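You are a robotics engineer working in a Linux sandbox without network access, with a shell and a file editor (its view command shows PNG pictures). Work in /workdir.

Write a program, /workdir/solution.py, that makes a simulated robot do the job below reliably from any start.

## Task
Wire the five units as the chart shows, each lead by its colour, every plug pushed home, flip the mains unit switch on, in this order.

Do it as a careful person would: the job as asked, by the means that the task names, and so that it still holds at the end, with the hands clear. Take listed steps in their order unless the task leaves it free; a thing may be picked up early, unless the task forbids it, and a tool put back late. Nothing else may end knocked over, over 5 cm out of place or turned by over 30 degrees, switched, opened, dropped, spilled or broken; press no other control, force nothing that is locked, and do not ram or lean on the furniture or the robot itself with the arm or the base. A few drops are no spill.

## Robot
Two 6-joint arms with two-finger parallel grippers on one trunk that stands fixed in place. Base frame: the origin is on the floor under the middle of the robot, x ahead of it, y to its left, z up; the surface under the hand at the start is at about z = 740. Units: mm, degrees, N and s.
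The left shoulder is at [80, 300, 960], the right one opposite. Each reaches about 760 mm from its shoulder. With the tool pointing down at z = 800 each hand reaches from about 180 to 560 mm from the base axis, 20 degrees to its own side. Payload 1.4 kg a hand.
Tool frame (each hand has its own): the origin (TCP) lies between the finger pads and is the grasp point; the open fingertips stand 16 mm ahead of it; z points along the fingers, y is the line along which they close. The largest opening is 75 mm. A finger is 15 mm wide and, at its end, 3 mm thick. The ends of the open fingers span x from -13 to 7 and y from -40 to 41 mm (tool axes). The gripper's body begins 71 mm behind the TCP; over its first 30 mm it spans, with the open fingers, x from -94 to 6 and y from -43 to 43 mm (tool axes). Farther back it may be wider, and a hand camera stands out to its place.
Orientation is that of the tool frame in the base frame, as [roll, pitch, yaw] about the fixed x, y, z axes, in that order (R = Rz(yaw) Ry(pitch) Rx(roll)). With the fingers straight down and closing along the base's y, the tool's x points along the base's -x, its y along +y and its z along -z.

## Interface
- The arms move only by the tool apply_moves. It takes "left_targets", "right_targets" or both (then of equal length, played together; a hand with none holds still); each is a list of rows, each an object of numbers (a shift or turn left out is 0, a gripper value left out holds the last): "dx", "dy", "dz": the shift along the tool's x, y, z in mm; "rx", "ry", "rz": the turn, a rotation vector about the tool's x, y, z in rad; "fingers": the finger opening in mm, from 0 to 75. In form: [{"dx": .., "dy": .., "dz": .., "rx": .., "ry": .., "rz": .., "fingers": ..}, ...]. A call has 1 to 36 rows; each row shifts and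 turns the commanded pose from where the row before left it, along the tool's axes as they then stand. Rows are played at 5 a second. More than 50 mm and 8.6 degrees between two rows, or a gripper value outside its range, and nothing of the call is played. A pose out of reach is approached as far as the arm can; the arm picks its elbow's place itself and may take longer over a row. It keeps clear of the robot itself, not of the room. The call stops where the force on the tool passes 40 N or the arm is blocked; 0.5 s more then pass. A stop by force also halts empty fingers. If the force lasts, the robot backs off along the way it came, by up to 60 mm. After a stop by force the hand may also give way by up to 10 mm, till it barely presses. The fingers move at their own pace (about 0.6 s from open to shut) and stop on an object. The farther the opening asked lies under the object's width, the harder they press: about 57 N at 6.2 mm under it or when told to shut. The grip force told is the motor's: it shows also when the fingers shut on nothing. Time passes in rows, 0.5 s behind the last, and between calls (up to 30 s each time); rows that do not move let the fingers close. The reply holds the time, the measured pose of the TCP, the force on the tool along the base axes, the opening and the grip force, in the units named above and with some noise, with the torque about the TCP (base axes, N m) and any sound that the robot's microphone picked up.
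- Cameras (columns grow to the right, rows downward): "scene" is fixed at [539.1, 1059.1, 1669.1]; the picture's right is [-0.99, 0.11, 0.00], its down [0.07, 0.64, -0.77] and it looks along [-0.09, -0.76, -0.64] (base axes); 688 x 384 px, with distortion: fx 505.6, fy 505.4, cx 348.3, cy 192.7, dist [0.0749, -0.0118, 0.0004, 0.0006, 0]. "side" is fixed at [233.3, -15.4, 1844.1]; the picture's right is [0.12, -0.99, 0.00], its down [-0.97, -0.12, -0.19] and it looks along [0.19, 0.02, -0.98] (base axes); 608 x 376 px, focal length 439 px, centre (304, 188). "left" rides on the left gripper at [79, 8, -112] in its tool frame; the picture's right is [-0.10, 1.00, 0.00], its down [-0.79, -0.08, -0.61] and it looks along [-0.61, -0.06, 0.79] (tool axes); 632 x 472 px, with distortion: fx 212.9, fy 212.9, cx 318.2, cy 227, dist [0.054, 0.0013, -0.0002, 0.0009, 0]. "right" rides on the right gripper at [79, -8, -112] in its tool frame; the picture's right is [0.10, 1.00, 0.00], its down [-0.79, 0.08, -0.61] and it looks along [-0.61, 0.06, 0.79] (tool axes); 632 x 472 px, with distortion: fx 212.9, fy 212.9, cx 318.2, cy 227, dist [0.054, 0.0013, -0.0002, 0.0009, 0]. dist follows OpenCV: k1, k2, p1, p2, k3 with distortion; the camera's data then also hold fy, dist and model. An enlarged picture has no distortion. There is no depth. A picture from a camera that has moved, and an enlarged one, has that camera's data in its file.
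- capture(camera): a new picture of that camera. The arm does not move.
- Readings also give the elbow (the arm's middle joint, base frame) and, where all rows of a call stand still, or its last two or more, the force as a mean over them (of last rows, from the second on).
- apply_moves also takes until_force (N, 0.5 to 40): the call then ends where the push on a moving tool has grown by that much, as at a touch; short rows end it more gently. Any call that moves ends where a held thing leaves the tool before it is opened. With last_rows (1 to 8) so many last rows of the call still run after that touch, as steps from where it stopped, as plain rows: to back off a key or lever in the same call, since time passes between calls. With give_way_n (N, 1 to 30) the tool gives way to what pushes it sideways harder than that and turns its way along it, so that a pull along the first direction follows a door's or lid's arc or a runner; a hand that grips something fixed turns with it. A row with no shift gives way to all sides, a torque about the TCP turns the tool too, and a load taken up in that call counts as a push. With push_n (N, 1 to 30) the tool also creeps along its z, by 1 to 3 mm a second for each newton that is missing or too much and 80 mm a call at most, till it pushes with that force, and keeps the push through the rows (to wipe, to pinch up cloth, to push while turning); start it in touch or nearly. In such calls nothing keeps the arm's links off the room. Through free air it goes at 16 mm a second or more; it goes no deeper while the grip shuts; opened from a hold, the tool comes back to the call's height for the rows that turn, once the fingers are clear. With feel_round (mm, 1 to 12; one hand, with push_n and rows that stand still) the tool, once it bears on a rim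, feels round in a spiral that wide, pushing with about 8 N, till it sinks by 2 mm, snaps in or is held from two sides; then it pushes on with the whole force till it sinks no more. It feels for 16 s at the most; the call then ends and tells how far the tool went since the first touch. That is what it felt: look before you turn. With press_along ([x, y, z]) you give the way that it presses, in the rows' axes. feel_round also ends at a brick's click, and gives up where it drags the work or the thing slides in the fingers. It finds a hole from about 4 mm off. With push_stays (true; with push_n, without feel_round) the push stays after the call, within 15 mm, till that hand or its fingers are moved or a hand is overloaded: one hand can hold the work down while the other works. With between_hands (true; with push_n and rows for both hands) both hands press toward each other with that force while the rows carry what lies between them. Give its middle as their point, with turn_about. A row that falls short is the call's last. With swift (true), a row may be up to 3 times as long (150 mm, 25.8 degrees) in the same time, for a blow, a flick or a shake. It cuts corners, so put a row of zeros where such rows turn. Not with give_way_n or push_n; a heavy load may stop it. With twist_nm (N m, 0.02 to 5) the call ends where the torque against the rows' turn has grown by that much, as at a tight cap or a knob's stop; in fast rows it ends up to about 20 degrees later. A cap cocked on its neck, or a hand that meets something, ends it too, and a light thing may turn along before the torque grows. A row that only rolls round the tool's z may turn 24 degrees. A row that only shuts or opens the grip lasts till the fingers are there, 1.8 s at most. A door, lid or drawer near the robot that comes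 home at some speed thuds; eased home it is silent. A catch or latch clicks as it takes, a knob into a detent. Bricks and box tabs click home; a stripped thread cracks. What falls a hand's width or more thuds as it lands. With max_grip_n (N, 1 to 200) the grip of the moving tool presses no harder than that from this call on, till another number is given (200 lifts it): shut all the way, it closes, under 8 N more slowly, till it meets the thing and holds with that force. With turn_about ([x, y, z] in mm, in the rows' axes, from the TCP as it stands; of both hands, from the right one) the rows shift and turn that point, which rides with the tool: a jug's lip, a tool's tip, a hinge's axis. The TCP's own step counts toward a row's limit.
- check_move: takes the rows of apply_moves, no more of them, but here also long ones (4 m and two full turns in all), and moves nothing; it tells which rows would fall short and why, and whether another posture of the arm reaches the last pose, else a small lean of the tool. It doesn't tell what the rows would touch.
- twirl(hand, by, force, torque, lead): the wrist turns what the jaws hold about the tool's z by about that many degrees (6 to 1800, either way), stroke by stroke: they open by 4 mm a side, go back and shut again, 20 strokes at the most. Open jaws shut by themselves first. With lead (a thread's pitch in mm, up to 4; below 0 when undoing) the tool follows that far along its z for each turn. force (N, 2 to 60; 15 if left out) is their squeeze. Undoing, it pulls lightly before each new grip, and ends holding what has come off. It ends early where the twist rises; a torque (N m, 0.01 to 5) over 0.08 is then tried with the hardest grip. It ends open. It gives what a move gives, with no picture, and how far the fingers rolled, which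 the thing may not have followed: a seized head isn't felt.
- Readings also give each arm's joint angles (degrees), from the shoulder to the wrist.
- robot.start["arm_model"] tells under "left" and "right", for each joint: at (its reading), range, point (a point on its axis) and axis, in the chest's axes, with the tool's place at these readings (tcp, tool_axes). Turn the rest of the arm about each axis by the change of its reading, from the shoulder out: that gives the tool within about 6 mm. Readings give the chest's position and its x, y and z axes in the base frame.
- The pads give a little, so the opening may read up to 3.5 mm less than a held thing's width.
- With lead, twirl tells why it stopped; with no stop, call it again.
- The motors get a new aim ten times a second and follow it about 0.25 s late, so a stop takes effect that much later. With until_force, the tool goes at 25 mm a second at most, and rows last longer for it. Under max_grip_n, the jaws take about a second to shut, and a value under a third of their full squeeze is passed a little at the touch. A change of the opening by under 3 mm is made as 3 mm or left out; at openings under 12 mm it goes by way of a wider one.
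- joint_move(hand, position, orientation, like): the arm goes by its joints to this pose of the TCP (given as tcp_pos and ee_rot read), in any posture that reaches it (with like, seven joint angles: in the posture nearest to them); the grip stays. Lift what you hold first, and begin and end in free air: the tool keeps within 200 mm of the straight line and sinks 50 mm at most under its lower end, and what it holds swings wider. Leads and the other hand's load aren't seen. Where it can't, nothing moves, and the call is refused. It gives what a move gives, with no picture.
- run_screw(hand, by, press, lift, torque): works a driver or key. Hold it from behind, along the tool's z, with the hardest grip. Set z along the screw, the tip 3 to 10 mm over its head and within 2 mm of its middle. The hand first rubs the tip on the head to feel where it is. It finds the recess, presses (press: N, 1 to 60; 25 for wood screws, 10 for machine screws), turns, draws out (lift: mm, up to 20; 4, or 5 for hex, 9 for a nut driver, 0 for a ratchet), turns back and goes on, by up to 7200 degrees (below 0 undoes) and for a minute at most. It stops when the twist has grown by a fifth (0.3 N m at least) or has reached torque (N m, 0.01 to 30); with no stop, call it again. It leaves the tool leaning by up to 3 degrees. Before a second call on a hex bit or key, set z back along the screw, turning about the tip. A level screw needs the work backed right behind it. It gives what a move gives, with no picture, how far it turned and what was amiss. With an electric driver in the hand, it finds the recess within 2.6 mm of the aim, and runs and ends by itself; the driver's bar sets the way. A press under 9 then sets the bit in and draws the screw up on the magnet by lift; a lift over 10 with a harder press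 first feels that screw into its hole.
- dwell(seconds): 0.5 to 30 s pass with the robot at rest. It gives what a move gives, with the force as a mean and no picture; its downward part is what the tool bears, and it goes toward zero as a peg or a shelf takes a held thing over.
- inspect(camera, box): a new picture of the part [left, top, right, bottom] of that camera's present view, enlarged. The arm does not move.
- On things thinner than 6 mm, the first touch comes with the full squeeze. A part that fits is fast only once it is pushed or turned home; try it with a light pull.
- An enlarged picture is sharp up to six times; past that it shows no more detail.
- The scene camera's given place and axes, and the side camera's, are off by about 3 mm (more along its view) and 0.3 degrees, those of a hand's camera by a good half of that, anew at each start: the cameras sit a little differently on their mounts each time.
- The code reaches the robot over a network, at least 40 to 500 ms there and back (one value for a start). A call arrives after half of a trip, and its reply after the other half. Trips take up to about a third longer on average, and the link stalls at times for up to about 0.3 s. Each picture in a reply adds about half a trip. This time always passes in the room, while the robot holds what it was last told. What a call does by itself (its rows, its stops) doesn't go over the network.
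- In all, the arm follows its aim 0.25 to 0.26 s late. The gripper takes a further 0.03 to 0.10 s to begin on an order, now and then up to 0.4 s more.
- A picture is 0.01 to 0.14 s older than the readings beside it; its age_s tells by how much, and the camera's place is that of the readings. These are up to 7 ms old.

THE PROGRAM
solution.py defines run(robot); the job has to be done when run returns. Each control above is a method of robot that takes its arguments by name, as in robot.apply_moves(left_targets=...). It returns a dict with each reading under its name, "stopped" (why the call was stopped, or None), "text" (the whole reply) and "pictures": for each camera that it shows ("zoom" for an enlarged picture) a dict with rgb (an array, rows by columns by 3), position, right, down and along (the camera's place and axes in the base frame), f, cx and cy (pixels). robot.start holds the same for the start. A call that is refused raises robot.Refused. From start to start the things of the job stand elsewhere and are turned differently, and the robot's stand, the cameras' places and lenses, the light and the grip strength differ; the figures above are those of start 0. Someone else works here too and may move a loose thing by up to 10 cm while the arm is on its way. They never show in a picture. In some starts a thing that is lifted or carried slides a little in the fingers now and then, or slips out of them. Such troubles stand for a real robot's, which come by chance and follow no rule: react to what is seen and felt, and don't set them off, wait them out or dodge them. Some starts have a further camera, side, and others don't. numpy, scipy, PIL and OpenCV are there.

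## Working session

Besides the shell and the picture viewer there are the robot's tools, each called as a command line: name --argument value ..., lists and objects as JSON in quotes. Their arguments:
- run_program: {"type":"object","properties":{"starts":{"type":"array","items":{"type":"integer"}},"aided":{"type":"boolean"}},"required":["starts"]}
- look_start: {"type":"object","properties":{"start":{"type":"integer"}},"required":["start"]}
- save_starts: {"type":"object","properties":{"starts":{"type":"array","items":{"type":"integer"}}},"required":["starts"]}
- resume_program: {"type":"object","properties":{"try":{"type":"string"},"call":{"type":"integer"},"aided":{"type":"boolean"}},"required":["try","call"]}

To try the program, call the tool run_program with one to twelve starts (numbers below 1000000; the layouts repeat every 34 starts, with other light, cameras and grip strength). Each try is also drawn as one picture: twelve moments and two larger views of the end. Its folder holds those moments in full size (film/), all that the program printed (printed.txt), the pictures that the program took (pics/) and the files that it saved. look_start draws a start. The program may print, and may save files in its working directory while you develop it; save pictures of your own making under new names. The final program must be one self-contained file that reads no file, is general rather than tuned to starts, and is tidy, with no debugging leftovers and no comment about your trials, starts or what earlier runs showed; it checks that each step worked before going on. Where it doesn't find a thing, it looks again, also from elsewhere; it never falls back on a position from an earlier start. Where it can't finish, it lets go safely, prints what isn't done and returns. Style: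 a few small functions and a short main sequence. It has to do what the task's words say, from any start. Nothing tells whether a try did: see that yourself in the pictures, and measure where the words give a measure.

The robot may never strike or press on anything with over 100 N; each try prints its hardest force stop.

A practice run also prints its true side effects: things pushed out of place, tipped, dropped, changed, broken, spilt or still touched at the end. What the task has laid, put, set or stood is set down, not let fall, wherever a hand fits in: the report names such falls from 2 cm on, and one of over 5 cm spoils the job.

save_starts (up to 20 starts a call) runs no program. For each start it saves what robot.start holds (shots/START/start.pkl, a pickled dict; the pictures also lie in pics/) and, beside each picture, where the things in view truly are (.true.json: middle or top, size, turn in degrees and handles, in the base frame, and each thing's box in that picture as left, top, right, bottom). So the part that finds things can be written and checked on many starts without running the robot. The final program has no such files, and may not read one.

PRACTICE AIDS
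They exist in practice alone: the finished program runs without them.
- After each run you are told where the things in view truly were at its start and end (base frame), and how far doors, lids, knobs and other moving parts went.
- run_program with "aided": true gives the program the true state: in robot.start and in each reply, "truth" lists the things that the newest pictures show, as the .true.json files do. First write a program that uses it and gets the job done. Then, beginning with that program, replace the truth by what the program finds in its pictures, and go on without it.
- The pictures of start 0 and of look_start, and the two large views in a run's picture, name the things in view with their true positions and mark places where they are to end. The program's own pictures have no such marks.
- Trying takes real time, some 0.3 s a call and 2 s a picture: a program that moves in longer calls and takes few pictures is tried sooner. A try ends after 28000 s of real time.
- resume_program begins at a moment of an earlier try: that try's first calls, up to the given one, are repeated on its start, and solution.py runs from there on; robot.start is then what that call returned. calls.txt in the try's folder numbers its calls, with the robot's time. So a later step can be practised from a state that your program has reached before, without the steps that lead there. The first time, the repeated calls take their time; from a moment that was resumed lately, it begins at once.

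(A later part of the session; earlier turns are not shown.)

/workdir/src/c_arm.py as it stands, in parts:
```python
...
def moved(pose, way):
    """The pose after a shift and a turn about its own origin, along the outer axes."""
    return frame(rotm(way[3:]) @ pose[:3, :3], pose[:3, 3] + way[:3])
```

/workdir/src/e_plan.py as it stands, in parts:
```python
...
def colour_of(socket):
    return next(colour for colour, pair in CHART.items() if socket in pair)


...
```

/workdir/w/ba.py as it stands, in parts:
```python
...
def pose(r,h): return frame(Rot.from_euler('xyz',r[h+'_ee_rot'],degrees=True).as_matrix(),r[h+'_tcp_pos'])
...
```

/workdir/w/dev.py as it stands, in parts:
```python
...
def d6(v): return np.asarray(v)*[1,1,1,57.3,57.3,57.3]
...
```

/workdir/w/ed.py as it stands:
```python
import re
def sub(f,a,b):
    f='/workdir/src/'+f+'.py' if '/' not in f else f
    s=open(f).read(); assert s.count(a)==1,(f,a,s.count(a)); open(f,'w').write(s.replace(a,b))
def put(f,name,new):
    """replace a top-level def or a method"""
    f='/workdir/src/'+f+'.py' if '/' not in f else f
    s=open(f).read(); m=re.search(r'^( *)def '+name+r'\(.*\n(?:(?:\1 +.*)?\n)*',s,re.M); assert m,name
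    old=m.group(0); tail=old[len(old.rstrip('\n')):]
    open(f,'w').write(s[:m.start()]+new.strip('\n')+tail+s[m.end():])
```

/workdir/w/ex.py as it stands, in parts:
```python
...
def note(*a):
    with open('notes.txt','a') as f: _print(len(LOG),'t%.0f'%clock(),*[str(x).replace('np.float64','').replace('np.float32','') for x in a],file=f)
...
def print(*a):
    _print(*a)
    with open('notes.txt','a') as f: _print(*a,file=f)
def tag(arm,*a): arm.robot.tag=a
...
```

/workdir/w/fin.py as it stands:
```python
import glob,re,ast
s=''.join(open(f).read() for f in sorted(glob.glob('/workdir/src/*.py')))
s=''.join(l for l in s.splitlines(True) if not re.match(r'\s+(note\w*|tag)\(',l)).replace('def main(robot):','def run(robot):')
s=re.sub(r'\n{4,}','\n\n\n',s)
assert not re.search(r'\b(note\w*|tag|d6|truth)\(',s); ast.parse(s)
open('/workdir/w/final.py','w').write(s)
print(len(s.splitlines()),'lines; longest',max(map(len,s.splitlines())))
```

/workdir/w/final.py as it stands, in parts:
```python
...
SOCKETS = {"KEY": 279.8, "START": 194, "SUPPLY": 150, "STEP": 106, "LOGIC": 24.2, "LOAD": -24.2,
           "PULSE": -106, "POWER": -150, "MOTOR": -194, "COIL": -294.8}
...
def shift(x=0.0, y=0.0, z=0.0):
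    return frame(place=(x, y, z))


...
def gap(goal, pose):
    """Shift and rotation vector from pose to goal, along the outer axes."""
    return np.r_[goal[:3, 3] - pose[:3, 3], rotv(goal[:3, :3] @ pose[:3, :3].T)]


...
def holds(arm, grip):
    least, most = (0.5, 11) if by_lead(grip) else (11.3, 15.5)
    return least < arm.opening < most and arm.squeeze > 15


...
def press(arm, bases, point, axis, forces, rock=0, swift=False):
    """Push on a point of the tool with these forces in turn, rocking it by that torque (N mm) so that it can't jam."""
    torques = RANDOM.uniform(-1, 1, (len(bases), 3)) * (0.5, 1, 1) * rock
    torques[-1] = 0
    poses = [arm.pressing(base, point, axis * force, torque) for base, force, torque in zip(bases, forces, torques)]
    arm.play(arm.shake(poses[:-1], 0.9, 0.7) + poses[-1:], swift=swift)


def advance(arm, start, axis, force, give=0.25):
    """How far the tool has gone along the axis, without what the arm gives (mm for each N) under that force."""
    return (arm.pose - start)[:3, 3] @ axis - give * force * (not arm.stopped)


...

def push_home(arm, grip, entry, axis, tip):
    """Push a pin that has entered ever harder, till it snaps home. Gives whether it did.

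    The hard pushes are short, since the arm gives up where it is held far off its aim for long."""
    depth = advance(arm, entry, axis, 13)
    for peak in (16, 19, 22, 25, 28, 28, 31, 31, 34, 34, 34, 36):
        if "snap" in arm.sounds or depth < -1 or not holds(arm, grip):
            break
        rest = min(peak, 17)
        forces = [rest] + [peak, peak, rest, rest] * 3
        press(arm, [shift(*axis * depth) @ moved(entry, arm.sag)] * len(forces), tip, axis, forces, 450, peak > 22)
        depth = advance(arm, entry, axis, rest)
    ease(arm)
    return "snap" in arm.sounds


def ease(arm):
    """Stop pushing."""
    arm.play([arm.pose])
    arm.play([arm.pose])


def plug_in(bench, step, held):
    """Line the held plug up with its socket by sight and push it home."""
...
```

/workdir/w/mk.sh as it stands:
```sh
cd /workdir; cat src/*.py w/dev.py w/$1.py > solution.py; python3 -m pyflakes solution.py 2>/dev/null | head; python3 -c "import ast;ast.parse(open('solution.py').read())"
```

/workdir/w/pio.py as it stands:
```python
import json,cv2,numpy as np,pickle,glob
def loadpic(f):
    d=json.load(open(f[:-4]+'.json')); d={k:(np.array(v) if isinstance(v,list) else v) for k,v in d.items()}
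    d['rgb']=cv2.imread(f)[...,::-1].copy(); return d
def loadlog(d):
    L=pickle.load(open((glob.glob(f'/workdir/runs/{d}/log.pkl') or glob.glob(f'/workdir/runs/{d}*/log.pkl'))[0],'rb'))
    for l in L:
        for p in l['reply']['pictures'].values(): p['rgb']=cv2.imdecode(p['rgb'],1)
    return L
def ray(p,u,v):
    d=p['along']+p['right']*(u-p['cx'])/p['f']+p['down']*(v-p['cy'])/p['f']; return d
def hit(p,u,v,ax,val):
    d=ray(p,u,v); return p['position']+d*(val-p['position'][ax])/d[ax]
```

run_program --starts '[102,103,104,105,106,107,108,109,110,111,99,100]' --aided true

```text
start 102: the program ran to its end; ended at 739 s after 433 calls; force stops 0; side effects: none; picture: runs/028_start102/film.png
truly, at the start (base frame, mm): yellow lead middle [439.0, 217.0, 744.0]; yellow plug middle [424.0, 330.0, 747.0], turned 8.0 degrees; yellow plug middle [454.0, 105.0, 747.0], turned -172.0 degrees; green lead middle [457.0, -172.0, 744.0]; green plug middle [455.0, -41.0, 747.0], turned 1.0 degrees; green plug middle [459.0, -303.0, 747.0], turned -179.0 degrees; white lead middle [425.0, 263.0, 743.0]; white plug middle [434.0, 397.0, 747.0], turned -4.0 degrees; white plug middle [416.0, 128.0, 747.0], turned 176.0 degrees; red lead middle [356.0, -87.0, 743.0]; red plug middle [412.0, 35.0, 747.0], turned -25.0 degrees; red plug middle [299.0, -210.0, 747.0], turned 155.0 degrees; blue lead middle [267.0, 116.0, 743.0]; blue plug middle [243.0, 293.0, 747.0], turned 8.0 degrees; blue plug middle [290.0, -60.0, 747.0], turned -172.0 degrees; mains unit switch middle [573.0, 49.0, 828.0], slid to 0.0 (shut 0.0, open 18.0)
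truly, at the end (base frame, mm): yellow lead middle [456.0, 266.0, 773.0]; yellow plug middle [517.0, 320.0, 780.0], turned -89.0 degrees; yellow plug middle [516.0, 234.0, 780.0], turned -90.0 degrees; green lead middle [452.0, -194.0, 776.0]; green plug middle [525.0, -154.0, 780.0], turned -90.0 degrees; green plug middle [525.0, -255.0, 780.0], turned -90.0 degrees; white lead middle [446.0, 121.0, 770.0]; white plug middle [514.0, 190.0, 780.0], turned -90.0 degrees; white plug middle [515.0, 64.0, 780.0], turned -90.0 degrees; red lead middle [448.0, -38.0, 770.0]; red plug middle [515.0, 16.0, 780.0], turned -90.0 degrees; red plug middle [515.0, -110.0, 780.0], turned -90.0 degrees; blue lead middle [439.0, 29.0, 771.0]; blue plug middle [515.0, 146.0, 781.0], turned -90.0 degrees; blue plug middle [516.0, -66.0, 780.0], turned -91.0 degrees; mains unit switch middle [573.0, 31.0, 828.0], slid to 18.0 (shut 0.0, open 18.0)
truly, parts that move: mains unit switch slides from 0 (shut) to 18 (open) mm: 0 at the start, 0 to 18 on the way, 18 at the end
All plugs are home and the switch is on.
real 1242

start 103: the program ran to its end; ended at 765 s after 445 calls; force stops 0; side effects: none; picture: runs/028_start103/film.png
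truly, at the start (base frame, mm): yellow lead middle [459.0, 217.0, 744.0]; yellow plug middle [475.0, 330.0, 747.0], turned -8.0 degrees; yellow plug middle [444.0, 105.0, 747.0], turned 172.0 degrees; green lead middle [453.0, -217.0, 744.0]; green plug middle [480.0, -88.0, 747.0], turned -12.0 degrees; green plug middle [427.0, -345.0, 747.0], turned 168.0 degrees; white lead middle [389.0, 169.0, 743.0]; white plug middle [373.0, 303.0, 747.0], turned 7.0 degrees; white plug middle [405.0, 36.0, 747.0], turned -173.0 degrees; red lead middle [300.0, -89.0, 743.0]; red plug middle [275.0, 43.0, 747.0], turned 11.0 degrees; red plug middle [324.0, -222.0, 747.0], turned -169.0 degrees; blue lead middle [369.0, 67.0, 743.0]; blue plug middle [328.0, 240.0, 747.0], turned 13.0 degrees; blue plug middle [410.0, -107.0, 747.0], turned -167.0 degrees; mains unit switch middle [573.0, 49.0, 828.0], slid to 0.0 (shut 0.0, open 18.0)
truly, at the end (base frame, mm): yellow lead middle [454.0, 270.0, 773.0]; yellow plug middle [517.0, 320.0, 780.0], turned -90.0 degrees; yellow plug middle [517.0, 234.0, 780.0], turned -90.0 degrees; green lead middle [452.0, -194.0, 773.0]; green plug middle [525.0, -154.0, 780.0], turned -90.0 degrees; green plug middle [524.0, -255.0, 780.0], turned -90.0 degrees; white lead middle [449.0, 117.0, 769.0]; white plug middle [514.0, 190.0, 781.0], turned -90.0 degrees; white plug middle [514.0, 64.0, 780.0], turned -90.0 degrees; red lead middle [447.0, -38.0, 773.0]; red plug middle [515.0, 16.0, 780.0], turned -90.0 degrees; red plug middle [515.0, -110.0, 780.0], turned -90.0 degrees; blue lead middle [436.0, 31.0, 768.0]; blue plug middle [516.0, 145.0, 780.0], turned -88.0 degrees; blue plug middle [515.0, -65.0, 780.0], turned -92.0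 degrees; mains unit switch middle [573.0, 31.0, 828.0], slid to 18.0 (shut 0.0, open 18.0)
truly, parts that move: mains unit switch slides from 0 (shut) to 18 (open) mm: 0 at the start, 0 to 18 on the way, 18 at the end
All plugs are home and the switch is on.
real 1282

start 104: the program ran to its end; ended at 976 s after 570 calls; force stops 0; side effects: none; picture: runs/028_start104/film.png
truly, at the start (base frame, mm): yellow lead middle [486.0, 248.0, 744.0]; yellow plug middle [479.0, 361.0, 747.0], turned 4.0 degrees; yellow plug middle [493.0, 134.0, 747.0], turned -176.0 degrees; green lead middle [457.0, -88.0, 744.0]; green plug middle [466.0, 42.0, 747.0], turned -4.0 degrees; green plug middle [448.0, -219.0, 747.0], turned 176.0 degrees; white lead middle [420.0, 115.0, 743.0]; white plug middle [423.0, 250.0, 747.0], turned -1.0 degrees; white plug middle [417.0, -19.0, 747.0], turned 179.0 degrees; red lead middle [380.0, -163.0, 743.0]; red plug middle [365.0, -29.0, 747.0], turned 6.0 degrees; red plug middle [395.0, -296.0, 747.0], turned -174.0 degrees; blue lead middle [290.0, 99.0, 743.0]; blue plug middle [335.0, 272.0, 747.0], turned -14.0 degrees; blue plug middle [246.0, -73.0, 747.0], turned 166.0 degrees; mains unit switch middle [573.0, 49.0, 828.0], slid to 0.0 (shut 0.0, open 18.0)
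truly, at the end (base frame, mm): yellow lead middle [461.0, 262.0, 776.0]; yellow plug middle [517.0, 320.0, 780.0], turned -90.0 degrees; yellow plug middle [516.0, 234.0, 780.0], turned -89.0 degrees; green lead middle [453.0, -194.0, 773.0]; green plug middle [525.0, -154.0, 780.0], turned -90.0 degrees; green plug middle [525.0, -255.0, 780.0], turned -90.0 degrees; white lead middle [449.0, 117.0, 774.0]; white plug middle [515.0, 190.0, 781.0], turned -89.0 degrees; white plug middle [514.0, 64.0, 779.0], turned -89.0 degrees; red lead middle [446.0, -41.0, 769.0]; red plug middle [515.0, 16.0, 780.0], turned -90.0 degrees; red plug middle [514.0, -110.0, 780.0], turned -90.0 degrees; blue lead middle [435.0, 32.0, 769.0]; blue plug middle [516.0, 145.0, 780.0], turned -88.0 degrees; blue plug middle [516.0, -66.0, 780.0], turned -91.0 degrees; mains unit switch middle [573.0, 31.0, 828.0], slid to 18.0 (shut 0.0, open 18.0)
truly, parts that move: mains unit switch slides from 0 (shut) to 18 (open) mm: 0 at the start, 0 to 18 on the way, 18 at the end
white lead: the plug was not seen to lie well in the fingers
white lead: the plug was held back on its way
white lead: the plug was held back on its way
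All plugs are home and the switch is on.
real 1631

start 105: the program ran to its end; ended at 881 s after 537 calls; force stops 0; side effects: none; picture: runs/028_start105/film.png
truly, at the start (base frame, mm): yellow lead middle [460.0, 147.0, 744.0]; yellow plug middle [491.0, 257.0, 747.0], turned -15.0 degrees; yellow plug middle [430.0, 38.0, 747.0], turned 164.0 degrees; green lead middle [472.0, -107.0, 744.0]; green plug middle [479.0, 23.0, 747.0], turned -3.0 degrees; green plug middle [465.0, -238.0, 747.0], turned 177.0 degrees; white lead middle [468.0, 264.0, 744.0]; white plug middle [436.0, 395.0, 747.0], turned 14.0 degrees; white plug middle [500.0, 134.0, 747.0], turned -165.0 degrees; red lead middle [336.0, -180.0, 744.0]; red plug middle [381.0, -53.0, 747.0], turned -20.0 degrees; red plug middle [293.0, -307.0, 747.0], turned 161.0 degrees; blue lead middle [380.0, -34.0, 743.0]; blue plug middle [410.0, 142.0, 747.0], turned -10.0 degrees; blue plug middle [350.0, -209.0, 747.0], turned 170.0 degrees; mains unit switch middle [573.0, 49.0, 828.0], slid to 0.0 (shut 0.0, open 18.0)
truly, at the end (base frame, mm): yellow lead middle [454.0, 270.0, 772.0]; yellow plug middle [517.0, 320.0, 780.0], turned -90.0 degrees; yellow plug middle [517.0, 234.0, 780.0], turned -90.0 degrees; green lead middle [454.0, -192.0, 776.0]; green plug middle [525.0, -154.0, 780.0], turned -90.0 degrees; green plug middle [525.0, -255.0, 780.0], turned -90.0 degrees; white lead middle [446.0, 129.0, 770.0]; white plug middle [514.0, 190.0, 780.0], turned -89.0 degrees; white plug middle [515.0, 64.0, 780.0], turned -90.0 degrees; red lead middle [446.0, -43.0, 770.0]; red plug middle [514.0, 16.0, 779.0], turned -93.0 degrees; red plug middle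 [515.0, -110.0, 780.0], turned -90.0 degrees; blue lead middle [436.0, 32.0, 767.0]; blue plug middle [516.0, 146.0, 780.0], turned -89.0 degrees; blue plug middle [516.0, -66.0, 779.0], turned -89.0 degrees; mains unit switch middle [573.0, 31.0, 828.0], slid to 18.0 (shut 0.0, open 18.0)
truly, parts that move: mains unit switch slides from 0 (shut) to 18 (open) mm: 0 at the start, 0 to 18 on the way, 18 at the end
yellow lead: no plug where one was seen
yellow lead: no plug where one was seen
All plugs are home and the switch is on.
real 1428

start 106: the program ran to its end; ended at 863 s after 477 calls; force stops 1, the hardest at 40 N; side effects: none; picture: runs/028_start106/film.png
truly, at the start (base frame, mm): yellow lead middle [433.0, 225.0, 744.0]; yellow plug middle [417.0, 337.0, 747.0], turned 8.0 degrees; yellow plug middle [449.0, 112.0, 747.0], turned -172.0 degrees; green lead middle [462.0, -105.0, 744.0]; green plug middle [445.0, 25.0, 747.0], turned 7.0 degrees; green plug middle [478.0, -235.0, 747.0], turned -173.0 degrees; white lead middle [358.0, 162.0, 743.0]; white plug middle [345.0, 296.0, 747.0], turned 5.0 degrees; white plug middle [371.0, 28.0, 747.0], turned -175.0 degrees; red lead middle [426.0, -242.0, 743.0]; red plug middle [405.0, -109.0, 747.0], turned 9.0 degrees; red plug middle [447.0, -375.0, 747.0], turned -171.0 degrees; blue lead middle [287.0, 70.0, 743.0]; blue plug middle [290.0, 248.0, 747.0], turned -1.0 degrees; blue plug middle [284.0, -108.0, 747.0], turned 179.0 degrees; mains unit switch middle [573.0, 49.0, 828.0], slid to 0.0 (shut 0.0, open 18.0)
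truly, at the end (base frame, mm): yellow lead middle [456.0, 267.0, 773.0]; yellow plug middle [517.0, 320.0, 780.0], turned -91.0 degrees; yellow plug middle [517.0, 234.0, 780.0], turned -90.0 degrees; green lead middle [450.0, -199.0, 772.0]; green plug middle [525.0, -154.0, 780.0], turned -90.0 degrees; green plug middle [525.0, -255.0, 780.0], turned -90.0 degrees; white lead middle [448.0, 117.0, 770.0]; white plug middle [514.0, 190.0, 780.0], turned -90.0 degrees; white plug middle [513.0, 64.0, 780.0], turned -90.0 degrees; red lead middle [446.0, -41.0, 770.0]; red plug middle [515.0, 16.0, 780.0], turned -90.0 degrees; red plug middle [514.0, -110.0, 780.0], turned -90.0 degrees; blue lead middle [438.0, 30.0, 770.0]; blue plug middle [516.0, 146.0, 780.0], turned -90.0 degrees; blue plug middle [516.0, -66.0, 780.0], turned -91.0 degrees; mains unit switch middle [573.0, 31.0, 828.0], slid to 18.0 (shut 0.0, open 18.0)
truly, parts that move: mains unit switch slides from 0 (shut) to 18 (open) mm: 0 at the start, 0 to 18 on the way, 18 at the end
All plugs are home and the switch is on.
real 1346

start 107: the program ran to its end; ended at 1300 s after 668 calls; force stops 0; side effects: none; picture: runs/028_start107/film.png
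truly, at the start (base frame, mm): yellow lead middle [380.0, 175.0, 744.0]; yellow plug middle [376.0, 289.0, 747.0], turned 2.0 degrees; yellow plug middle [384.0, 62.0, 747.0], turned -178.0 degrees; green lead middle [438.0, -232.0, 744.0]; green plug middle [433.0, -102.0, 747.0], turned 2.0 degrees; green plug middle [443.0, -363.0, 747.0], turned -178.0 degrees; white lead middle [353.0, 260.0, 743.0]; white plug middle [359.0, 395.0, 747.0], turned -2.0 degrees; white plug middle [348.0, 126.0, 747.0], turned 178.0 degrees; red lead middle [247.0, -38.0, 743.0]; red plug middle [236.0, 97.0, 747.0], turned 2.0 degrees; red plug middle [245.0, -172.0, 747.0], turned -178.0 degrees; blue lead middle [228.0, 107.0, 743.0]; blue plug middle [207.0, 283.0, 747.0], turned 7.0 degrees; blue plug middle [249.0, -70.0, 747.0], turned -173.0 degrees; mains unit switch middle [523.0, 49.0, 828.0], slid to 0.0 (shut 0.0, open 18.0)
truly, at the end (base frame, mm): yellow lead middle [407.0, 266.0, 776.0]; yellow plug middle [467.0, 320.0, 780.0], turned -90.0 degrees; yellow plug middle [467.0, 234.0, 780.0], turned -90.0 degrees; green lead middle [401.0, -197.0, 771.0]; green plug middle [475.0, -154.0, 780.0], turned -90.0 degrees; green plug middle [475.0, -255.0, 780.0], turned -90.0 degrees; white lead middle [398.0, 116.0, 768.0]; white plug middle [464.0, 190.0, 780.0], turned -89.0 degrees; white plug middle [465.0, 64.0, 780.0], turned -89.0 degrees; red lead middle [396.0, -39.0, 773.0]; red plug middle [465.0, 16.0, 780.0], turned -90.0 degrees; red plug middle [465.0, -110.0, 780.0], turned -90.0 degrees; blue lead middle [386.0, 34.0, 767.0]; blue plug middle [466.0, 146.0, 780.0], turned -89.0 degrees; blue plug middle [466.0, -66.0, 780.0], turned -90.0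 degrees; mains unit switch middle [523.0, 31.0, 828.0], slid to 18.0 (shut 0.0, open 18.0)
truly, parts that move: mains unit switch slides from 0 (shut) to 18 (open) mm: 0 at the start, 0 to 18 on the way, 18 at the end
yellow lead: the plug did not go in
All plugs are home and the switch is on.
real 1845

start 108: the program ran to its end; ended at 968 s after 441 calls; force stops 0; side effects: none; picture: runs/028_start108/film.png
truly, at the start (base frame, mm): yellow lead middle [378.0, 82.0, 744.0]; yellow plug middle [392.0, 195.0, 747.0], turned -7.0 degrees; yellow plug middle [365.0, -31.0, 747.0], turned 173.0 degrees; green lead middle [391.0, -252.0, 744.0]; green plug middle [368.0, -124.0, 747.0], turned 10.0 degrees; green plug middle [414.0, -382.0, 747.0], turned -170.0 degrees; white lead middle [316.0, 84.0, 743.0]; white plug middle [314.0, 218.0, 747.0], turned 1.0 degrees; white plug middle [317.0, -51.0, 747.0], turned -179.0 degrees; red lead middle [264.0, -201.0, 747.0]; red plug middle [221.0, -72.0, 747.0], turned 15.0 degrees; red plug middle [289.0, -332.0, 747.0], turned -165.0 degrees; blue lead middle [266.0, -33.0, 743.0]; blue plug middle [269.0, 145.0, 747.0], turned -1.0 degrees; blue plug middle [263.0, -211.0, 747.0], turned 179.0 degrees; mains unit switch middle [523.0, -51.0, 828.0], slid to 0.0 (shut 0.0, open 18.0)
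truly, at the end (base frame, mm): yellow lead middle [406.0, 167.0, 774.0]; yellow plug middle [466.0, 220.0, 780.0], turned -90.0 degrees; yellow plug middle [467.0, 134.0, 780.0], turned -90.0 degrees; green lead middle [401.0, -298.0, 772.0]; green plug middle [475.0, -254.0, 780.0], turned -90.0 degrees; green plug middle [475.0, -355.0, 780.0], turned -90.0 degrees; white lead middle [398.0, 18.0, 770.0]; white plug middle [465.0, 90.0, 780.0], turned -90.0 degrees; white plug middle [465.0, -36.0, 780.0], turned -90.0 degrees; red lead middle [394.0, -142.0, 772.0]; red plug middle [464.0, -84.0, 780.0], turned -90.0 degrees; red plug middle [464.0, -210.0, 780.0], turned -90.0 degrees; blue lead middle [385.0, -66.0, 772.0]; blue plug middle [466.0, 46.0, 780.0], turned -89.0 degrees; blue plug middle [466.0, -166.0, 780.0], turned -90.0 degrees; mains unit switch middle [523.0, -69.0, 828.0], slid to 18.0 (shut 0.0, open 18.0)
truly, parts that move: mains unit switch slides from 0 (shut) to 18 (open) mm: 0 at the start, 0 to 18 on the way, 18 at the end
All plugs are home and the switch is on.
real 1391

start 109: the program ran to its end; ended at 858 s after 477 calls; force stops 0; side effects: none; picture: runs/028_start109/film.png
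truly, at the start (base frame, mm): yellow lead middle [438.0, 187.0, 744.0]; yellow plug middle [436.0, 301.0, 747.0], turned -2.0 degrees; yellow plug middle [443.0, 72.0, 747.0], turned -179.0 degrees; green lead middle [460.0, -147.0, 745.0]; green plug middle [451.0, -16.0, 747.0], turned 5.0 degrees; green plug middle [463.0, -277.0, 747.0], turned 179.0 degrees; white lead middle [456.0, 253.0, 743.0]; white plug middle [430.0, 385.0, 747.0], turned 10.0 degrees; white plug middle [480.0, 120.0, 747.0], turned -171.0 degrees; red lead middle [465.0, -171.0, 743.0]; red plug middle [516.0, -45.0, 747.0], turned -17.0 degrees; red plug middle [410.0, -295.0, 747.0], turned 160.0 degrees; blue lead middle [284.0, 26.0, 743.0]; blue plug middle [296.0, 204.0, 747.0], turned -4.0 degrees; blue plug middle [271.0, -152.0, 747.0], turned 176.0 degrees; mains unit switch middle [573.0, 49.0, 828.0], slid to 0.0 (shut 0.0, open 18.0)
truly, at the end (base frame, mm): yellow lead middle [456.0, 267.0, 776.0]; yellow plug middle [517.0, 320.0, 780.0], turned -90.0 degrees; yellow plug middle [517.0, 234.0, 780.0], turned -90.0 degrees; green lead middle [450.0, -198.0, 773.0]; green plug middle [525.0, -154.0, 780.0], turned -90.0 degrees; green plug middle [524.0, -255.0, 780.0], turned -90.0 degrees; white lead middle [448.0, 118.0, 770.0]; white plug middle [515.0, 190.0, 780.0], turned -90.0 degrees; white plug middle [514.0, 64.0, 780.0], turned -90.0 degrees; red lead middle [447.0, -38.0, 768.0]; red plug middle [514.0, 16.0, 779.0], turned -90.0 degrees; red plug middle [513.0, -110.0, 779.0], turned -90.0 degrees; blue lead middle [435.0, 34.0, 770.0]; blue plug middle [516.0, 146.0, 780.0], turned -89.0 degrees; blue plug middle [516.0, -66.0, 780.0], turned -90.0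 degrees; mains unit switch middle [573.0, 31.0, 828.0], slid to 18.0 (shut 0.0, open 18.0)
truly, parts that move: mains unit switch slides from 0 (shut) to 18 (open) mm: 0 at the start, 0 to 18 on the way, 18 at the end
All plugs are home and the switch is on.
real 1362

start 110: the program ran to its end; ended at 921 s after 520 calls; force stops 0; side effects: none; picture: runs/028_start110/film.png
truly, at the start (base frame, mm): yellow lead middle [417.0, 218.0, 744.0]; yellow plug middle [433.0, 330.0, 747.0], turned -9.0 degrees; yellow plug middle [405.0, 105.0, 747.0], turned 175.0 degrees; green lead middle [410.0, -164.0, 750.0]; green plug middle [431.0, -36.0, 747.0], turned -9.0 degrees; green plug middle [390.0, -294.0, 747.0], turned 171.0 degrees; white lead middle [322.0, 249.0, 743.0]; white plug middle [332.0, 384.0, 747.0], turned -4.0 degrees; white plug middle [312.0, 115.0, 747.0], turned 176.0 degrees; red lead middle [276.0, -116.0, 743.0]; red plug middle [229.0, 10.0, 747.0], turned 21.0 degrees; red plug middle [324.0, -243.0, 747.0], turned -159.0 degrees; blue lead middle [387.0, 54.0, 743.0]; blue plug middle [363.0, 231.0, 747.0], turned 8.0 degrees; blue plug middle [411.0, -122.0, 747.0], turned -172.0 degrees; mains unit switch middle [523.0, 49.0, 828.0], slid to 0.0 (shut 0.0, open 18.0)
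truly, at the end (base frame, mm): yellow lead middle [405.0, 270.0, 771.0]; yellow plug middle [467.0, 320.0, 780.0], turned -90.0 degrees; yellow plug middle [467.0, 234.0, 780.0], turned -90.0 degrees; green lead middle [402.0, -194.0, 781.0]; green plug middle [475.0, -154.0, 780.0], turned -90.0 degrees; green plug middle [475.0, -255.0, 780.0], turned -90.0 degrees; white lead middle [396.0, 122.0, 768.0]; white plug middle [464.0, 190.0, 780.0], turned -90.0 degrees; white plug middle [465.0, 64.0, 780.0], turned -90.0 degrees; red lead middle [395.0, -40.0, 773.0]; red plug middle [464.0, 16.0, 781.0], turned -90.0 degrees; red plug middle [464.0, -110.0, 780.0], turned -90.0 degrees; blue lead middle [388.0, 33.0, 767.0]; blue plug middle [466.0, 147.0, 780.0], turned -92.0 degrees; blue plug middle [466.0, -65.0, 780.0], turned -91.0 degrees; mains unit switch middle [523.0, 31.0, 828.0], slid to 18.0 (shut 0.0, open 18.0)
truly, parts that move: mains unit switch slides from 0 (shut) to 18 (open) mm: 0 at the start, 0 to 18 on the way, 18 at the end
yellow lead: the plug was not seen to lie well in the fingers
All plugs are home and the switch is on.
real 1467

start 111: the program ran to its end; ended at 880 s after 503 calls; force stops 0; side effects: none; picture: runs/028_start111/film.png
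truly, at the start (base frame, mm): yellow lead middle [465.0, 189.0, 744.0]; yellow plug middle [460.0, 303.0, 747.0], turned 3.0 degrees; yellow plug middle [470.0, 76.0, 747.0], turned -177.0 degrees; green lead middle [443.0, -148.0, 744.0]; green plug middle [444.0, -18.0, 747.0], turned 0.0 degrees; green plug middle [443.0, -279.0, 747.0], turned 180.0 degrees; white lead middle [380.0, 171.0, 743.0]; white plug middle [360.0, 304.0, 747.0], turned 8.0 degrees; white plug middle [399.0, 37.0, 747.0], turned -172.0 degrees; red lead middle [277.0, -65.0, 743.0]; red plug middle [243.0, 65.0, 747.0], turned 16.0 degrees; red plug middle [317.0, -194.0, 747.0], turned -164.0 degrees; blue lead middle [276.0, 114.0, 743.0]; blue plug middle [257.0, 291.0, 747.0], turned 6.0 degrees; blue plug middle [295.0, -63.0, 747.0], turned -174.0 degrees; mains unit switch middle [573.0, 49.0, 828.0], slid to 0.0 (shut 0.0, open 18.0)
truly, at the end (base frame, mm): yellow lead middle [456.0, 266.0, 775.0]; yellow plug middle [517.0, 320.0, 780.0], turned -91.0 degrees; yellow plug middle [517.0, 234.0, 780.0], turned -90.0 degrees; green lead middle [451.0, -198.0, 771.0]; green plug middle [525.0, -154.0, 780.0], turned -90.0 degrees; green plug middle [525.0, -255.0, 780.0], turned -90.0 degrees; white lead middle [449.0, 118.0, 766.0]; white plug middle [515.0, 190.0, 780.0], turned -90.0 degrees; white plug middle [513.0, 64.0, 779.0], turned -90.0 degrees; red lead middle [447.0, -40.0, 767.0]; red plug middle [515.0, 16.0, 780.0], turned -90.0 degrees; red plug middle [515.0, -110.0, 780.0], turned -90.0 degrees; blue lead middle [440.0, 39.0, 760.0]; blue plug middle [515.0, 146.0, 780.0], turned -89.0 degrees; blue plug middle [516.0, -66.0, 780.0], turned -89.0 degrees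; mains unit switch middle [573.0, 31.0, 828.0], slid to 18.0 (shut 0.0, open 18.0)
truly, parts that move: mains unit switch slides from 0 (shut) to 18 (open) mm: 0 at the start, 0 to 18 on the way, 18 at the end
All plugs are home and the switch is on.
real 1420

start 99: the program ran to its end; ended at 912 s after 502 calls; force stops 0; side effects: none; picture: runs/028_start99/film.png
truly, at the start (base frame, mm): yellow lead middle [386.0, 166.0, 744.0]; yellow plug middle [383.0, 280.0, 747.0], turned 1.0 degrees; yellow plug middle [389.0, 52.0, 747.0], turned -179.0 degrees; green lead middle [388.0, -227.0, 744.0]; green plug middle [386.0, -96.0, 747.0], turned 1.0 degrees; green plug middle [391.0, -358.0, 747.0], turned -179.0 degrees; white lead middle [334.0, 64.0, 743.0]; white plug middle [371.0, 194.0, 747.0], turned -16.0 degrees; white plug middle [297.0, -65.0, 747.0], turned 164.0 degrees; red lead middle [327.0, -216.0, 743.0]; red plug middle [337.0, -82.0, 747.0], turned -4.0 degrees; red plug middle [317.0, -351.0, 747.0], turned 176.0 degrees; blue lead middle [236.0, -66.0, 743.0]; blue plug middle [267.0, 109.0, 747.0], turned -10.0 degrees; blue plug middle [206.0, -242.0, 747.0], turned 170.0 degrees; mains unit switch middle [523.0, -1.0, 828.0], slid to 0.0 (shut 0.0, open 18.0)
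truly, at the end (base frame, mm): yellow lead middle [407.0, 216.0, 774.0]; yellow plug middle [467.0, 270.0, 780.0], turned -90.0 degrees; yellow plug middle [467.0, 184.0, 780.0], turned -90.0 degrees; green lead middle [402.0, -244.0, 775.0]; green plug middle [475.0, -204.0, 780.0], turned -90.0 degrees; green plug middle [475.0, -305.0, 780.0], turned -90.0 degrees; white lead middle [397.0, 68.0, 770.0]; white plug middle [464.0, 140.0, 780.0], turned -90.0 degrees; white plug middle [465.0, 14.0, 780.0], turned -90.0 degrees; red lead middle [397.0, -87.0, 770.0]; red plug middle [464.0, -34.0, 779.0], turned -90.0 degrees; red plug middle [464.0, -160.0, 780.0], turned -90.0 degrees; blue lead middle [385.0, -16.0, 771.0]; blue plug middle [465.0, 96.0, 780.0], turned -89.0 degrees; blue plug middle [466.0, -116.0, 780.0], turned -90.0 degrees; mains unit switch middle [523.0, -19.0, 828.0], slid to 18.0 (shut 0.0, open 18.0)
truly, parts that move: mains unit switch slides from 0 (shut) to 18 (open) mm: 0 at the start, 0 to 18 on the way, 18 at the end
All plugs are home and the switch is on.
real 1391

start 100: the program ran to its end; ended at 834 s after 496 calls; force stops 0; side effects: none; picture: runs/028_start100/film.png
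truly, at the start (base frame, mm): yellow lead middle [400.0, 175.0, 744.0]; yellow plug middle [354.0, 278.0, 747.0], turned 24.0 degrees; yellow plug middle [446.0, 71.0, 747.0], turned -156.0 degrees; green lead middle [428.0, -167.0, 744.0]; green plug middle [435.0, -36.0, 747.0], turned -3.0 degrees; green plug middle [421.0, -298.0, 747.0], turned 177.0 degrees; white lead middle [375.0, 248.0, 743.0]; white plug middle [400.0, 380.0, 747.0], turned -11.0 degrees; white plug middle [350.0, 115.0, 747.0], turned 169.0 degrees; red lead middle [279.0, -55.0, 743.0]; red plug middle [253.0, 78.0, 747.0], turned 11.0 degrees; red plug middle [305.0, -187.0, 747.0], turned -169.0 degrees; blue lead middle [320.0, -46.0, 743.0]; blue plug middle [296.0, 131.0, 747.0], turned 8.0 degrees; blue plug middle [343.0, -223.0, 747.0], turned -172.0 degrees; mains unit switch middle [573.0, 49.0, 828.0], slid to 0.0 (shut 0.0, open 18.0)
truly, at the end (base frame, mm): yellow lead middle [482.0, 294.0, 775.0]; yellow plug middle [515.0, 320.0, 780.0], turned -91.0 degrees; yellow plug middle [515.0, 234.0, 780.0], turned -91.0 degrees; green lead middle [453.0, -194.0, 773.0]; green plug middle [525.0, -154.0, 780.0], turned -90.0 degrees; green plug middle [525.0, -255.0, 780.0], turned -90.0 degrees; white lead middle [445.0, 122.0, 772.0]; white plug middle [513.0, 190.0, 780.0], turned -91.0 degrees; white plug middle [515.0, 64.0, 780.0], turned -90.0 degrees; red lead middle [446.0, -40.0, 769.0]; red plug middle [515.0, 16.0, 780.0], turned -90.0 degrees; red plug middle [514.0, -110.0, 780.0], turned -90.0 degrees; blue lead middle [438.0, 30.0, 768.0]; blue plug middle [516.0, 146.0, 780.0], turned -90.0 degrees; blue plug middle [516.0, -66.0, 780.0], turned -90.0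 degrees; mains unit switch middle [573.0, 31.0, 828.0], slid to 18.0 (shut 0.0, open 18.0)
truly, parts that move: mains unit switch slides from 0 (shut) to 18 (open) mm: 0 at the start, 0 to 18 on the way, 18 at the end
All plugs are home and the switch is on.
real 1383
```

```bash
cd /workdir && cat > w/dp.py <<'E'
from dv import *
for run,sock in (a.split(',') for a in sys.argv[1:]):
    L=loadlog(run); row=next(l['tag'][2] for l in L if l['tag'][:1]==('survey',)); y=row[1,3]+SOCKETS[sock]; c=colour_of(sock); out=[]; last=None
    for i,l in enumerate(L):
        r=l['reply']; T=[t for t in r.get('truth') or [] if t['name']==c+' plug' and abs(t['centre'][1]-y)<12 and t['centre'][2]>772]
        if T:
            h=[x for x in r['text'].splitlines() if x.startswith('heard')]
            s=(T[0]['centre'][0],T[0]['tilt'])
            if (s!=last and s[0]>row[0,3]-24) or (h and last and i-li<3): out.append('%d:%s %.0f/%d%s'%(i,l['tag'][0],*s,' '+h[0][:60] if h else '')); li=i
            last=s
    print(run[-3:],sock,' | '.join(out[-12:]))
E
python3 w/dp.py 028_start106,LOGIC 028_start109,POWER 028_start111,LOGIC 028_start100,SUPPLY 028_start100,KEY 028_start100,START 028_start102,LOAD 028_start102,SUPPLY 028_start102,START
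```

```text
106 LOGIC 274:feel 507/91 | 275:feel 508/91 | 276:feel 510/91 | 277:feel 513/91 heard: snap
109 POWER 338:fit 501/90 | 341:feel 505/91 | 342:feel 507/92 | 343:feel 509/92 | 344:feel 510/92 | 345:push 511/93 | 346:push 513/92 heard: snap
111 LOGIC 198:feel 506/93 | 199:feel 508/92 | 200:feel 510/92 | 201:feel 513/92 heard: snap | 285:push 513/91 | 472:fit 513/92
100 SUPPLY 236:feel 505/90 | 237:feel 508/89 | 238:feel 509/89 | 239:feel 510/89 | 240:push 513/89 heard: snap | 272:fit 513/90
100 KEY 117:fit 501/92 | 120:feel 503/92 | 121:feel 506/90 | 122:feel 510/87 | 123:feel 511/87 | 124:push 513/88 | 125:push 514/88 | 126:push 515/88 heard: snap | 129:push 515/89
100 START 35:feel 503/91 | 36:feel 506/91 | 37:feel 510/91 | 38:feel 512/91 | 39:push 513/91 | 40:push 515/91 heard: snap | 85:take 515/90 | 90:carry 515/90 | 92:carry 515/91 | 108:take 515/90
102 LOAD 270:feel 505/92 | 271:feel 509/91 | 272:feel 511/91 | 273:feel 515/92 heard: snap | 307:feel 515/91
102 SUPPLY 191:fit 501/90 | 194:feel 507/86 | 195:feel 508/86 | 196:feel 509/86 | 197:feel 511/86 | 198:push 512/86 | 199:push 514/86 heard: snap | 221:take 514/87 | 229:fit 514/88 | 237:push 514/89 | 238:push 514/89 heard: snap
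102 START 34:feel 503/93 | 35:feel 506/93 | 36:feel 510/94 | 37:feel 511/93 | 38:push 512/93 | 39:push 513/93 | 40:push 514/93 | 41:push 515/92 | 42:push 516/92 heard: snap | 45:push 516/91 | 77:feel 516/90
```

```bash
cd /workdir && cat w/ej.py > w/ex.py && cat >> w/ex.py <<'E'
LIMIT=4
_ph=push_home
def where(arm,y):
    return [(t['name'],t['centre'][0],t['tilt']) for t in arm.reply.get('truth') or [] if t['name'].endswith('plug') and abs(t['centre'][1]-y)<18 and t['centre'][2]>772]
def push_home(arm,grip,entry,axis,tip):
    home=_ph(arm,grip,entry,axis,tip); y=arm.pose[1,3]
    if home:
        out=[where(arm,y)]; depth=advance(arm,entry,axis,0)
        for peak in(20,28):
            forces=[17]+[peak,peak,17,17]*3
            press(arm,[shift(*axis*depth)@moved(entry,arm.sag)]*len(forces),tip,axis,forces,450,peak>22); out.append(where(arm,y))
        ease(arm); out.append(where(arm,y)); print(out)
    return home
E
sh w/mk.sh ex
```

```text
(no output)
```

run_program --starts '[100,106]' --aided true

```text
start 100: the program ran to its end; ended at 271 s after 159 calls; force stops 0; side effects: none; picture: runs/029_start100/film.png
truly, at the start (base frame, mm): yellow lead middle [400.0, 175.0, 744.0]; yellow plug middle [354.0, 278.0, 747.0], turned 24.0 degrees; yellow plug middle [446.0, 71.0, 747.0], turned -156.0 degrees; green lead middle [428.0, -167.0, 744.0]; green plug middle [435.0, -36.0, 747.0], turned -3.0 degrees; green plug middle [421.0, -298.0, 747.0], turned 177.0 degrees; white lead middle [375.0, 248.0, 743.0]; white plug middle [400.0, 380.0, 747.0], turned -11.0 degrees; white plug middle [350.0, 115.0, 747.0], turned 169.0 degrees; red lead middle [279.0, -55.0, 743.0]; red plug middle [253.0, 78.0, 747.0], turned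 11.0 degrees; red plug middle [305.0, -187.0, 747.0], turned -169.0 degrees; blue lead middle [320.0, -46.0, 743.0]; blue plug middle [296.0, 131.0, 747.0], turned 8.0 degrees; blue plug middle [343.0, -223.0, 747.0], turned -172.0 degrees; mains unit switch middle [573.0, 49.0, 828.0], slid to 0.0 (shut 0.0, open 18.0)
truly, at the end (base frame, mm): yellow lead middle [457.0, 266.0, 776.0]; yellow plug middle [517.0, 320.0, 780.0], turned -90.0 degrees; yellow plug middle [517.0, 234.0, 780.0], turned -90.0 degrees; green lead middle [431.0, -205.0, 759.0]; green plug middle [525.0, -154.0, 780.0], turned -90.0 degrees; green plug middle [410.0, -327.0, 747.0], turned -172.0 degrees; white lead middle [375.0, 248.0, 743.0]; white plug middle [400.0, 380.0, 747.0], turned -11.0 degrees; white plug middle [350.0, 115.0, 747.0], turned 169.0 degrees; red lead middle [279.0, -55.0, 743.0]; red plug middle [253.0, 78.0, 747.0], turned 11.0 degrees; red plug middle [305.0, -187.0, 747.0], turned -169.0 degrees; blue lead middle [320.0, -46.0, 743.0]; blue plug middle [296.0, 131.0, 747.0], turned 8.0 degrees; blue plug middle [343.0, -223.0, 747.0], turned -172.0 degrees; mains unit switch middle [573.0, 49.0, 828.0], slid to 0.0 (shut 0.0, open 18.0)
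truly, parts that move: mains unit switch slides from 0 (shut) to 18 (open) mm: 0 at the start, 0 to 0 on the way, 0 at the end
[[('yellow plug', 517.0, 90)], [('yellow plug', 517.0, 90)], [('yellow plug', 517.0, 90)], [('yellow plug', 517.0, 90)]]
[[('yellow plug', 517.0, 90)], [('yellow plug', 517.0, 90)], [('yellow plug', 517.0, 89)], [('yellow plug', 517.0, 89)]]
[[('green plug', 524.0, 91)], [('green plug', 525.0, 90)], [('green plug', 525.0, 90)], [('green plug', 525.0, 90)]]
Not done: no plug is home in COIL, LOAD, LOGIC, POWER, PULSE, STEP, SUPPLY, and the switch is left off.
real 310

start 106: the program ran to its end; ended at 334 s after 178 calls; force stops 0; side effects: none; picture: runs/029_start106/film.png
truly, at the start (base frame, mm): yellow lead middle [433.0, 225.0, 744.0]; yellow plug middle [417.0, 337.0, 747.0], turned 8.0 degrees; yellow plug middle [449.0, 112.0, 747.0], turned -172.0 degrees; green lead middle [462.0, -105.0, 744.0]; green plug middle [445.0, 25.0, 747.0], turned 7.0 degrees; green plug middle [478.0, -235.0, 747.0], turned -173.0 degrees; white lead middle [358.0, 162.0, 743.0]; white plug middle [345.0, 296.0, 747.0], turned 5.0 degrees; white plug middle [371.0, 28.0, 747.0], turned -175.0 degrees; red lead middle [426.0, -242.0, 743.0]; red plug middle [405.0, -109.0, 747.0], turned 9.0 degrees; red plug middle [447.0, -375.0, 747.0], turned -171.0 degrees; blue lead middle [287.0, 70.0, 743.0]; blue plug middle [290.0, 248.0, 747.0], turned -1.0 degrees; blue plug middle [284.0, -108.0, 747.0], turned 179.0 degrees; mains unit switch middle [573.0, 49.0, 828.0], slid to 0.0 (shut 0.0, open 18.0)
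truly, at the end (base frame, mm): yellow lead middle [456.0, 267.0, 774.0]; yellow plug middle [517.0, 320.0, 780.0], turned -90.0 degrees; yellow plug middle [517.0, 234.0, 780.0], turned -90.0 degrees; green lead middle [450.0, -199.0, 772.0]; green plug middle [525.0, -154.0, 780.0], turned -90.0 degrees; green plug middle [525.0, -255.0, 780.0], turned -90.0 degrees; white lead middle [358.0, 162.0, 743.0]; white plug middle [345.0, 296.0, 747.0], turned 5.0 degrees; white plug middle [371.0, 28.0, 747.0], turned -175.0 degrees; red lead middle [462.0, -235.0, 743.0]; red plug middle [446.0, -102.0, 747.0], turned 12.0 degrees; red plug middle [449.0, -366.0, 747.0], turned 165.0 degrees; blue lead middle [287.0, 70.0, 743.0]; blue plug middle [290.0, 248.0, 747.0], turned -1.0 degrees; blue plug middle [284.0, -108.0, 747.0], turned 179.0 degrees; mains unit switch middle [573.0, 49.0, 828.0], slid to 0.0 (shut 0.0, open 18.0)
truly, parts that move: mains unit switch slides from 0 (shut) to 18 (open) mm: 0 at the start, 0 to 0 on the way, 0 at the end
[[('green plug', 525.0, 90)], [('green plug', 525.0, 89)], [('green plug', 525.0, 89)], [('green plug', 525.0, 89)]]
[[('green plug', 525.0, 91)], [('green plug', 525.0, 90)], [('green plug', 525.0, 90)], [('green plug', 525.0, 90)]]
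[[('yellow plug', 517.0, 90)], [('yellow plug', 517.0, 90)], [('yellow plug', 517.0, 89)], [('yellow plug', 517.0, 90)]]
[[('yellow plug', 516.0, 91)], [('yellow plug', 517.0, 90)], [('yellow plug', 517.0, 90)], [('yellow plug', 517.0, 90)]]
Not done: no plug is home in LOAD, LOGIC, POWER, PULSE, STEP, SUPPLY, and the switch is left off.
real 381
```

```bash
cd /workdir && python3 - <<'E'
import sys; sys.path.insert(0,'w')
from ed import *
put('f_job','push_home','''
def push_home(arm, grip, entry, axis, tip):
    """Push a pin that has entered ever harder till it snaps home, then once more. Gives whether it snapped.

    The hard pushes are short, since the arm gives up where it is held far off its aim for long."""
    def push(depth, peak):
        rest = min(peak, 17)
        forces = [rest] + [peak, peak, rest, rest] * 3
        press(arm, [shift(*axis * depth) @ moved(entry, arm.sag)] * len(forces), tip, axis, forces, 450, peak > 22)
        note("  push", peak, round(advance(arm, entry, axis, rest), 1), d6(gap(arm.pose, entry)).round(1), arm.force, arm.sounds, (arm.stopped or "")[25:60])
        return advance(arm, entry, axis, rest)

    tag(arm, "push")
    depth = advance(arm, entry, axis, 13)
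    for peak in (16, 19, 22, 25, 28, 28, 31, 31, 34, 34, 34, 36):
        if "snap" in arm.sounds or depth < -1 or not holds(arm, grip):
            break
        depth = push(depth, peak)
    if "snap" in arm.sounds:
        push(depth, 21)
    ease(arm)
    return "snap" in arm.sounds
''')
E
python3 w/sum.py 028_ 2>&1 | grep -E "^##|NO SNAP|DRAWN|seated|POP|<[a-zA-Z]* (lead|socket)|MISS|TUG" | cut -c1-620 | grep -v "^$"; python3 w/sum.py 028_ | grep -o "COMB[0-9]* w[0-9.]*" | sort | uniq -c | tr '\n' ' '; grep -c REFUSED runs/028_*/notes.txt | tr '\n' ' '
```

```text
## 028_start100
## 028_start102
## 028_start103
## 028_start104
221 w SUPPLY/l (408,258|80) g0,-40,0: h0.92 h0.86 w13.9 H0.61 <white lead: the plug was not seen to lie well in the fingers>
243 w SUPPLY/l (418,262|80) g0,-40,0: h0.59 L0.31/0.71 h0.82 w13.3 H0.72 SNAG [-29. -28. SNAG [-30. -45. <white lead: the plug was held back on its way>
422 w SUPPLY/l (442,258|50) g0,-40,0 MOVE: h0.81 L0.56/0.78 h0.71 COMB24 w12.8 SNAG [-25. -27. SNAG [-28. -45. <white lead: the plug was held back on its way>
453 w SUPPLY/l (422,152|-90) g0,18,0 MOVE LEAD TUG: h0.53 aside 9.6 w2.3
## 028_start105
14 y KEY/l (456,158|50) g0,-40,0: h0.47 <yellow lead: no plug where one was seen> crossed {'blue', 'yellow'}
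115 y KEY/l (460,164|50) g0,-40,0: h0.44 <yellow lead: no plug where one was seen> crossed {'blue', 'yellow'}
## 028_start106
## 028_start107
160 y KEY/l (364,374|70) g0,-40,0: h0.91 h0.94 COMB24 w5.9 h0.76 L0.42/1.0 h0.86 COMB42 w12.7 H0.78 f.59/.89 f.66/.94 -9.3 -6.6 -3.2 -1.5 MISS f.68/.86 f.54/.84 1.1 1.0 1.0 MISS f.62/.84 f.64/.85 1.2 1.3 1.1 MISS f.62/.84 f.59/.84 -0.7 -0.5 -0.6 MISS <yellow lead: the plug did not go in> crossed {'white', 'red'}
479 b PULSE/r (392,-64|-30) g0,-40,0: h0.98 h1.0 w14.0 H0.74 f.64/.88 f.78/.87 0.1 -0.1 -0.1 MISS f.82/.87 f.77/.85 0.4 0.3 0.5 MISS SLID f.81/.88 f.81/.83 1.9 4.8 8.3 10.4 p16:14.0* HOME
## 028_start108
## 028_start109
414 b PULSE/l (268,-76|-120) g0,-40,0: h0.95 h0.96 w14.3 H0.86 f.9/.85 f.92/.77 -1.3 -1.4 -1.1 MISS f.87/.77 f.88/.76 1.9 4.7 6.1 9.1 p16:11.8* HOME knob 0.86 11.2 8.9 w10.8 s6:0.1 s10:0.5 s14:12.9 s18:16.0 s22:16.2 knob 0.82 11.2 -8.9 <All plugs are home and the switch is on.> <real 1362>
## 028_start110
86 y START/l (384,162|-80) g0,-40,0: h0.91 h0.94 COMB24 w13.4 H0.58 <yellow lead: the plug was not seen to lie well in the fingers> crossed {'blue'}
444 r LOAD/l (386,40|40) g0,-40,0: h0.94 h0.97 COMB24 w12.9 H0.7 f.67/.87 f.65/.87 -9.6 -8.5 -7.2 -6.1 MISS f.62/.86 SLID f.69/.88 -1.7 -1.6 -1.2 MISS SLID f.74/.82 f.74/.85 4.4 5.7 6.2 6.8 p16:8.2 p19:9.8 p22:11.3* HOME knob 0.88 11.3 8.9 w11.1 s6:1.3 s10:6.1 s14:16.0 s18:16.0 knob 0.87 11.1 -9.0 <All plugs are home and the switch is on.> <real 1467>
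## 028_start111
## /028_start99
      1 COMB24 w1.5       1 COMB24 w12.6       1 COMB24 w12.8       3 COMB24 w12.9       3 COMB24 w13.0       4 COMB24 w13.2       1 COMB24 w13.3       1 COMB24 w13.4       2 COMB24 w13.5       1 COMB24 w13.6       1 COMB24 w13.9       1 COMB24 w14.0       1 COMB24 w14.2       1 COMB24 w5.9       1 COMB42 w12.7       1 COMB42 w13.2 runs/028_start100/notes.txt:0 runs/028_start102/notes.txt:0 runs/028_start103/notes.txt:0 runs/028_start104/notes.txt:0 runs/028_start105/notes.txt:0 runs/028_start106/notes.txt:0 runs/028_start107/notes.txt:0 runs/028_start108/notes.txt:0 runs/028_start109/notes.txt:0 runs/028_start110/notes.txt:0 runs/028_start111/notes.txt:0 runs/028_start99/notes.txt:0 
```

```bash
cd /workdir && python3 w/fin.py && cp w/final.py solution.py && rm -rf src_v030 && cp -r src src_v030 && grep -n "note\|tag(\|pickle\|open(\|truth" solution.py; tail -22 solution.py; md5sum solution.py
```

```text
1434 lines; longest 120
    for height in (35, 35, 45, 28, 55, 35):
        middle, place = sight_knob(bench, arm, height)
        if middle is not None and place < 1 - THROW:
            return
        if middle is not None:
            slide_knob(arm, middle @ shift(y=place) @ grip, -bench.row[:3, 1], place + THROW)
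    raise Trouble("the switch was not seen to be on")


# ---------------------------------------------------------------- the job

def run(robot):
    arms = [Arm(robot, "left"), Arm(robot, "right")]
    try:
        bench = Bench(find_row(arms))
        wire(bench, arms)
        switch_on(bench, arms)
        print("All plugs are home and the switch is on.")
    except Trouble as trouble:
        print(f"Not done: {trouble}.")
    for arm in arms:
        arm.travel(station(arm, *PARK))
60e4d0a31a498be869aa11d6b8ae13d0  solution.py
```

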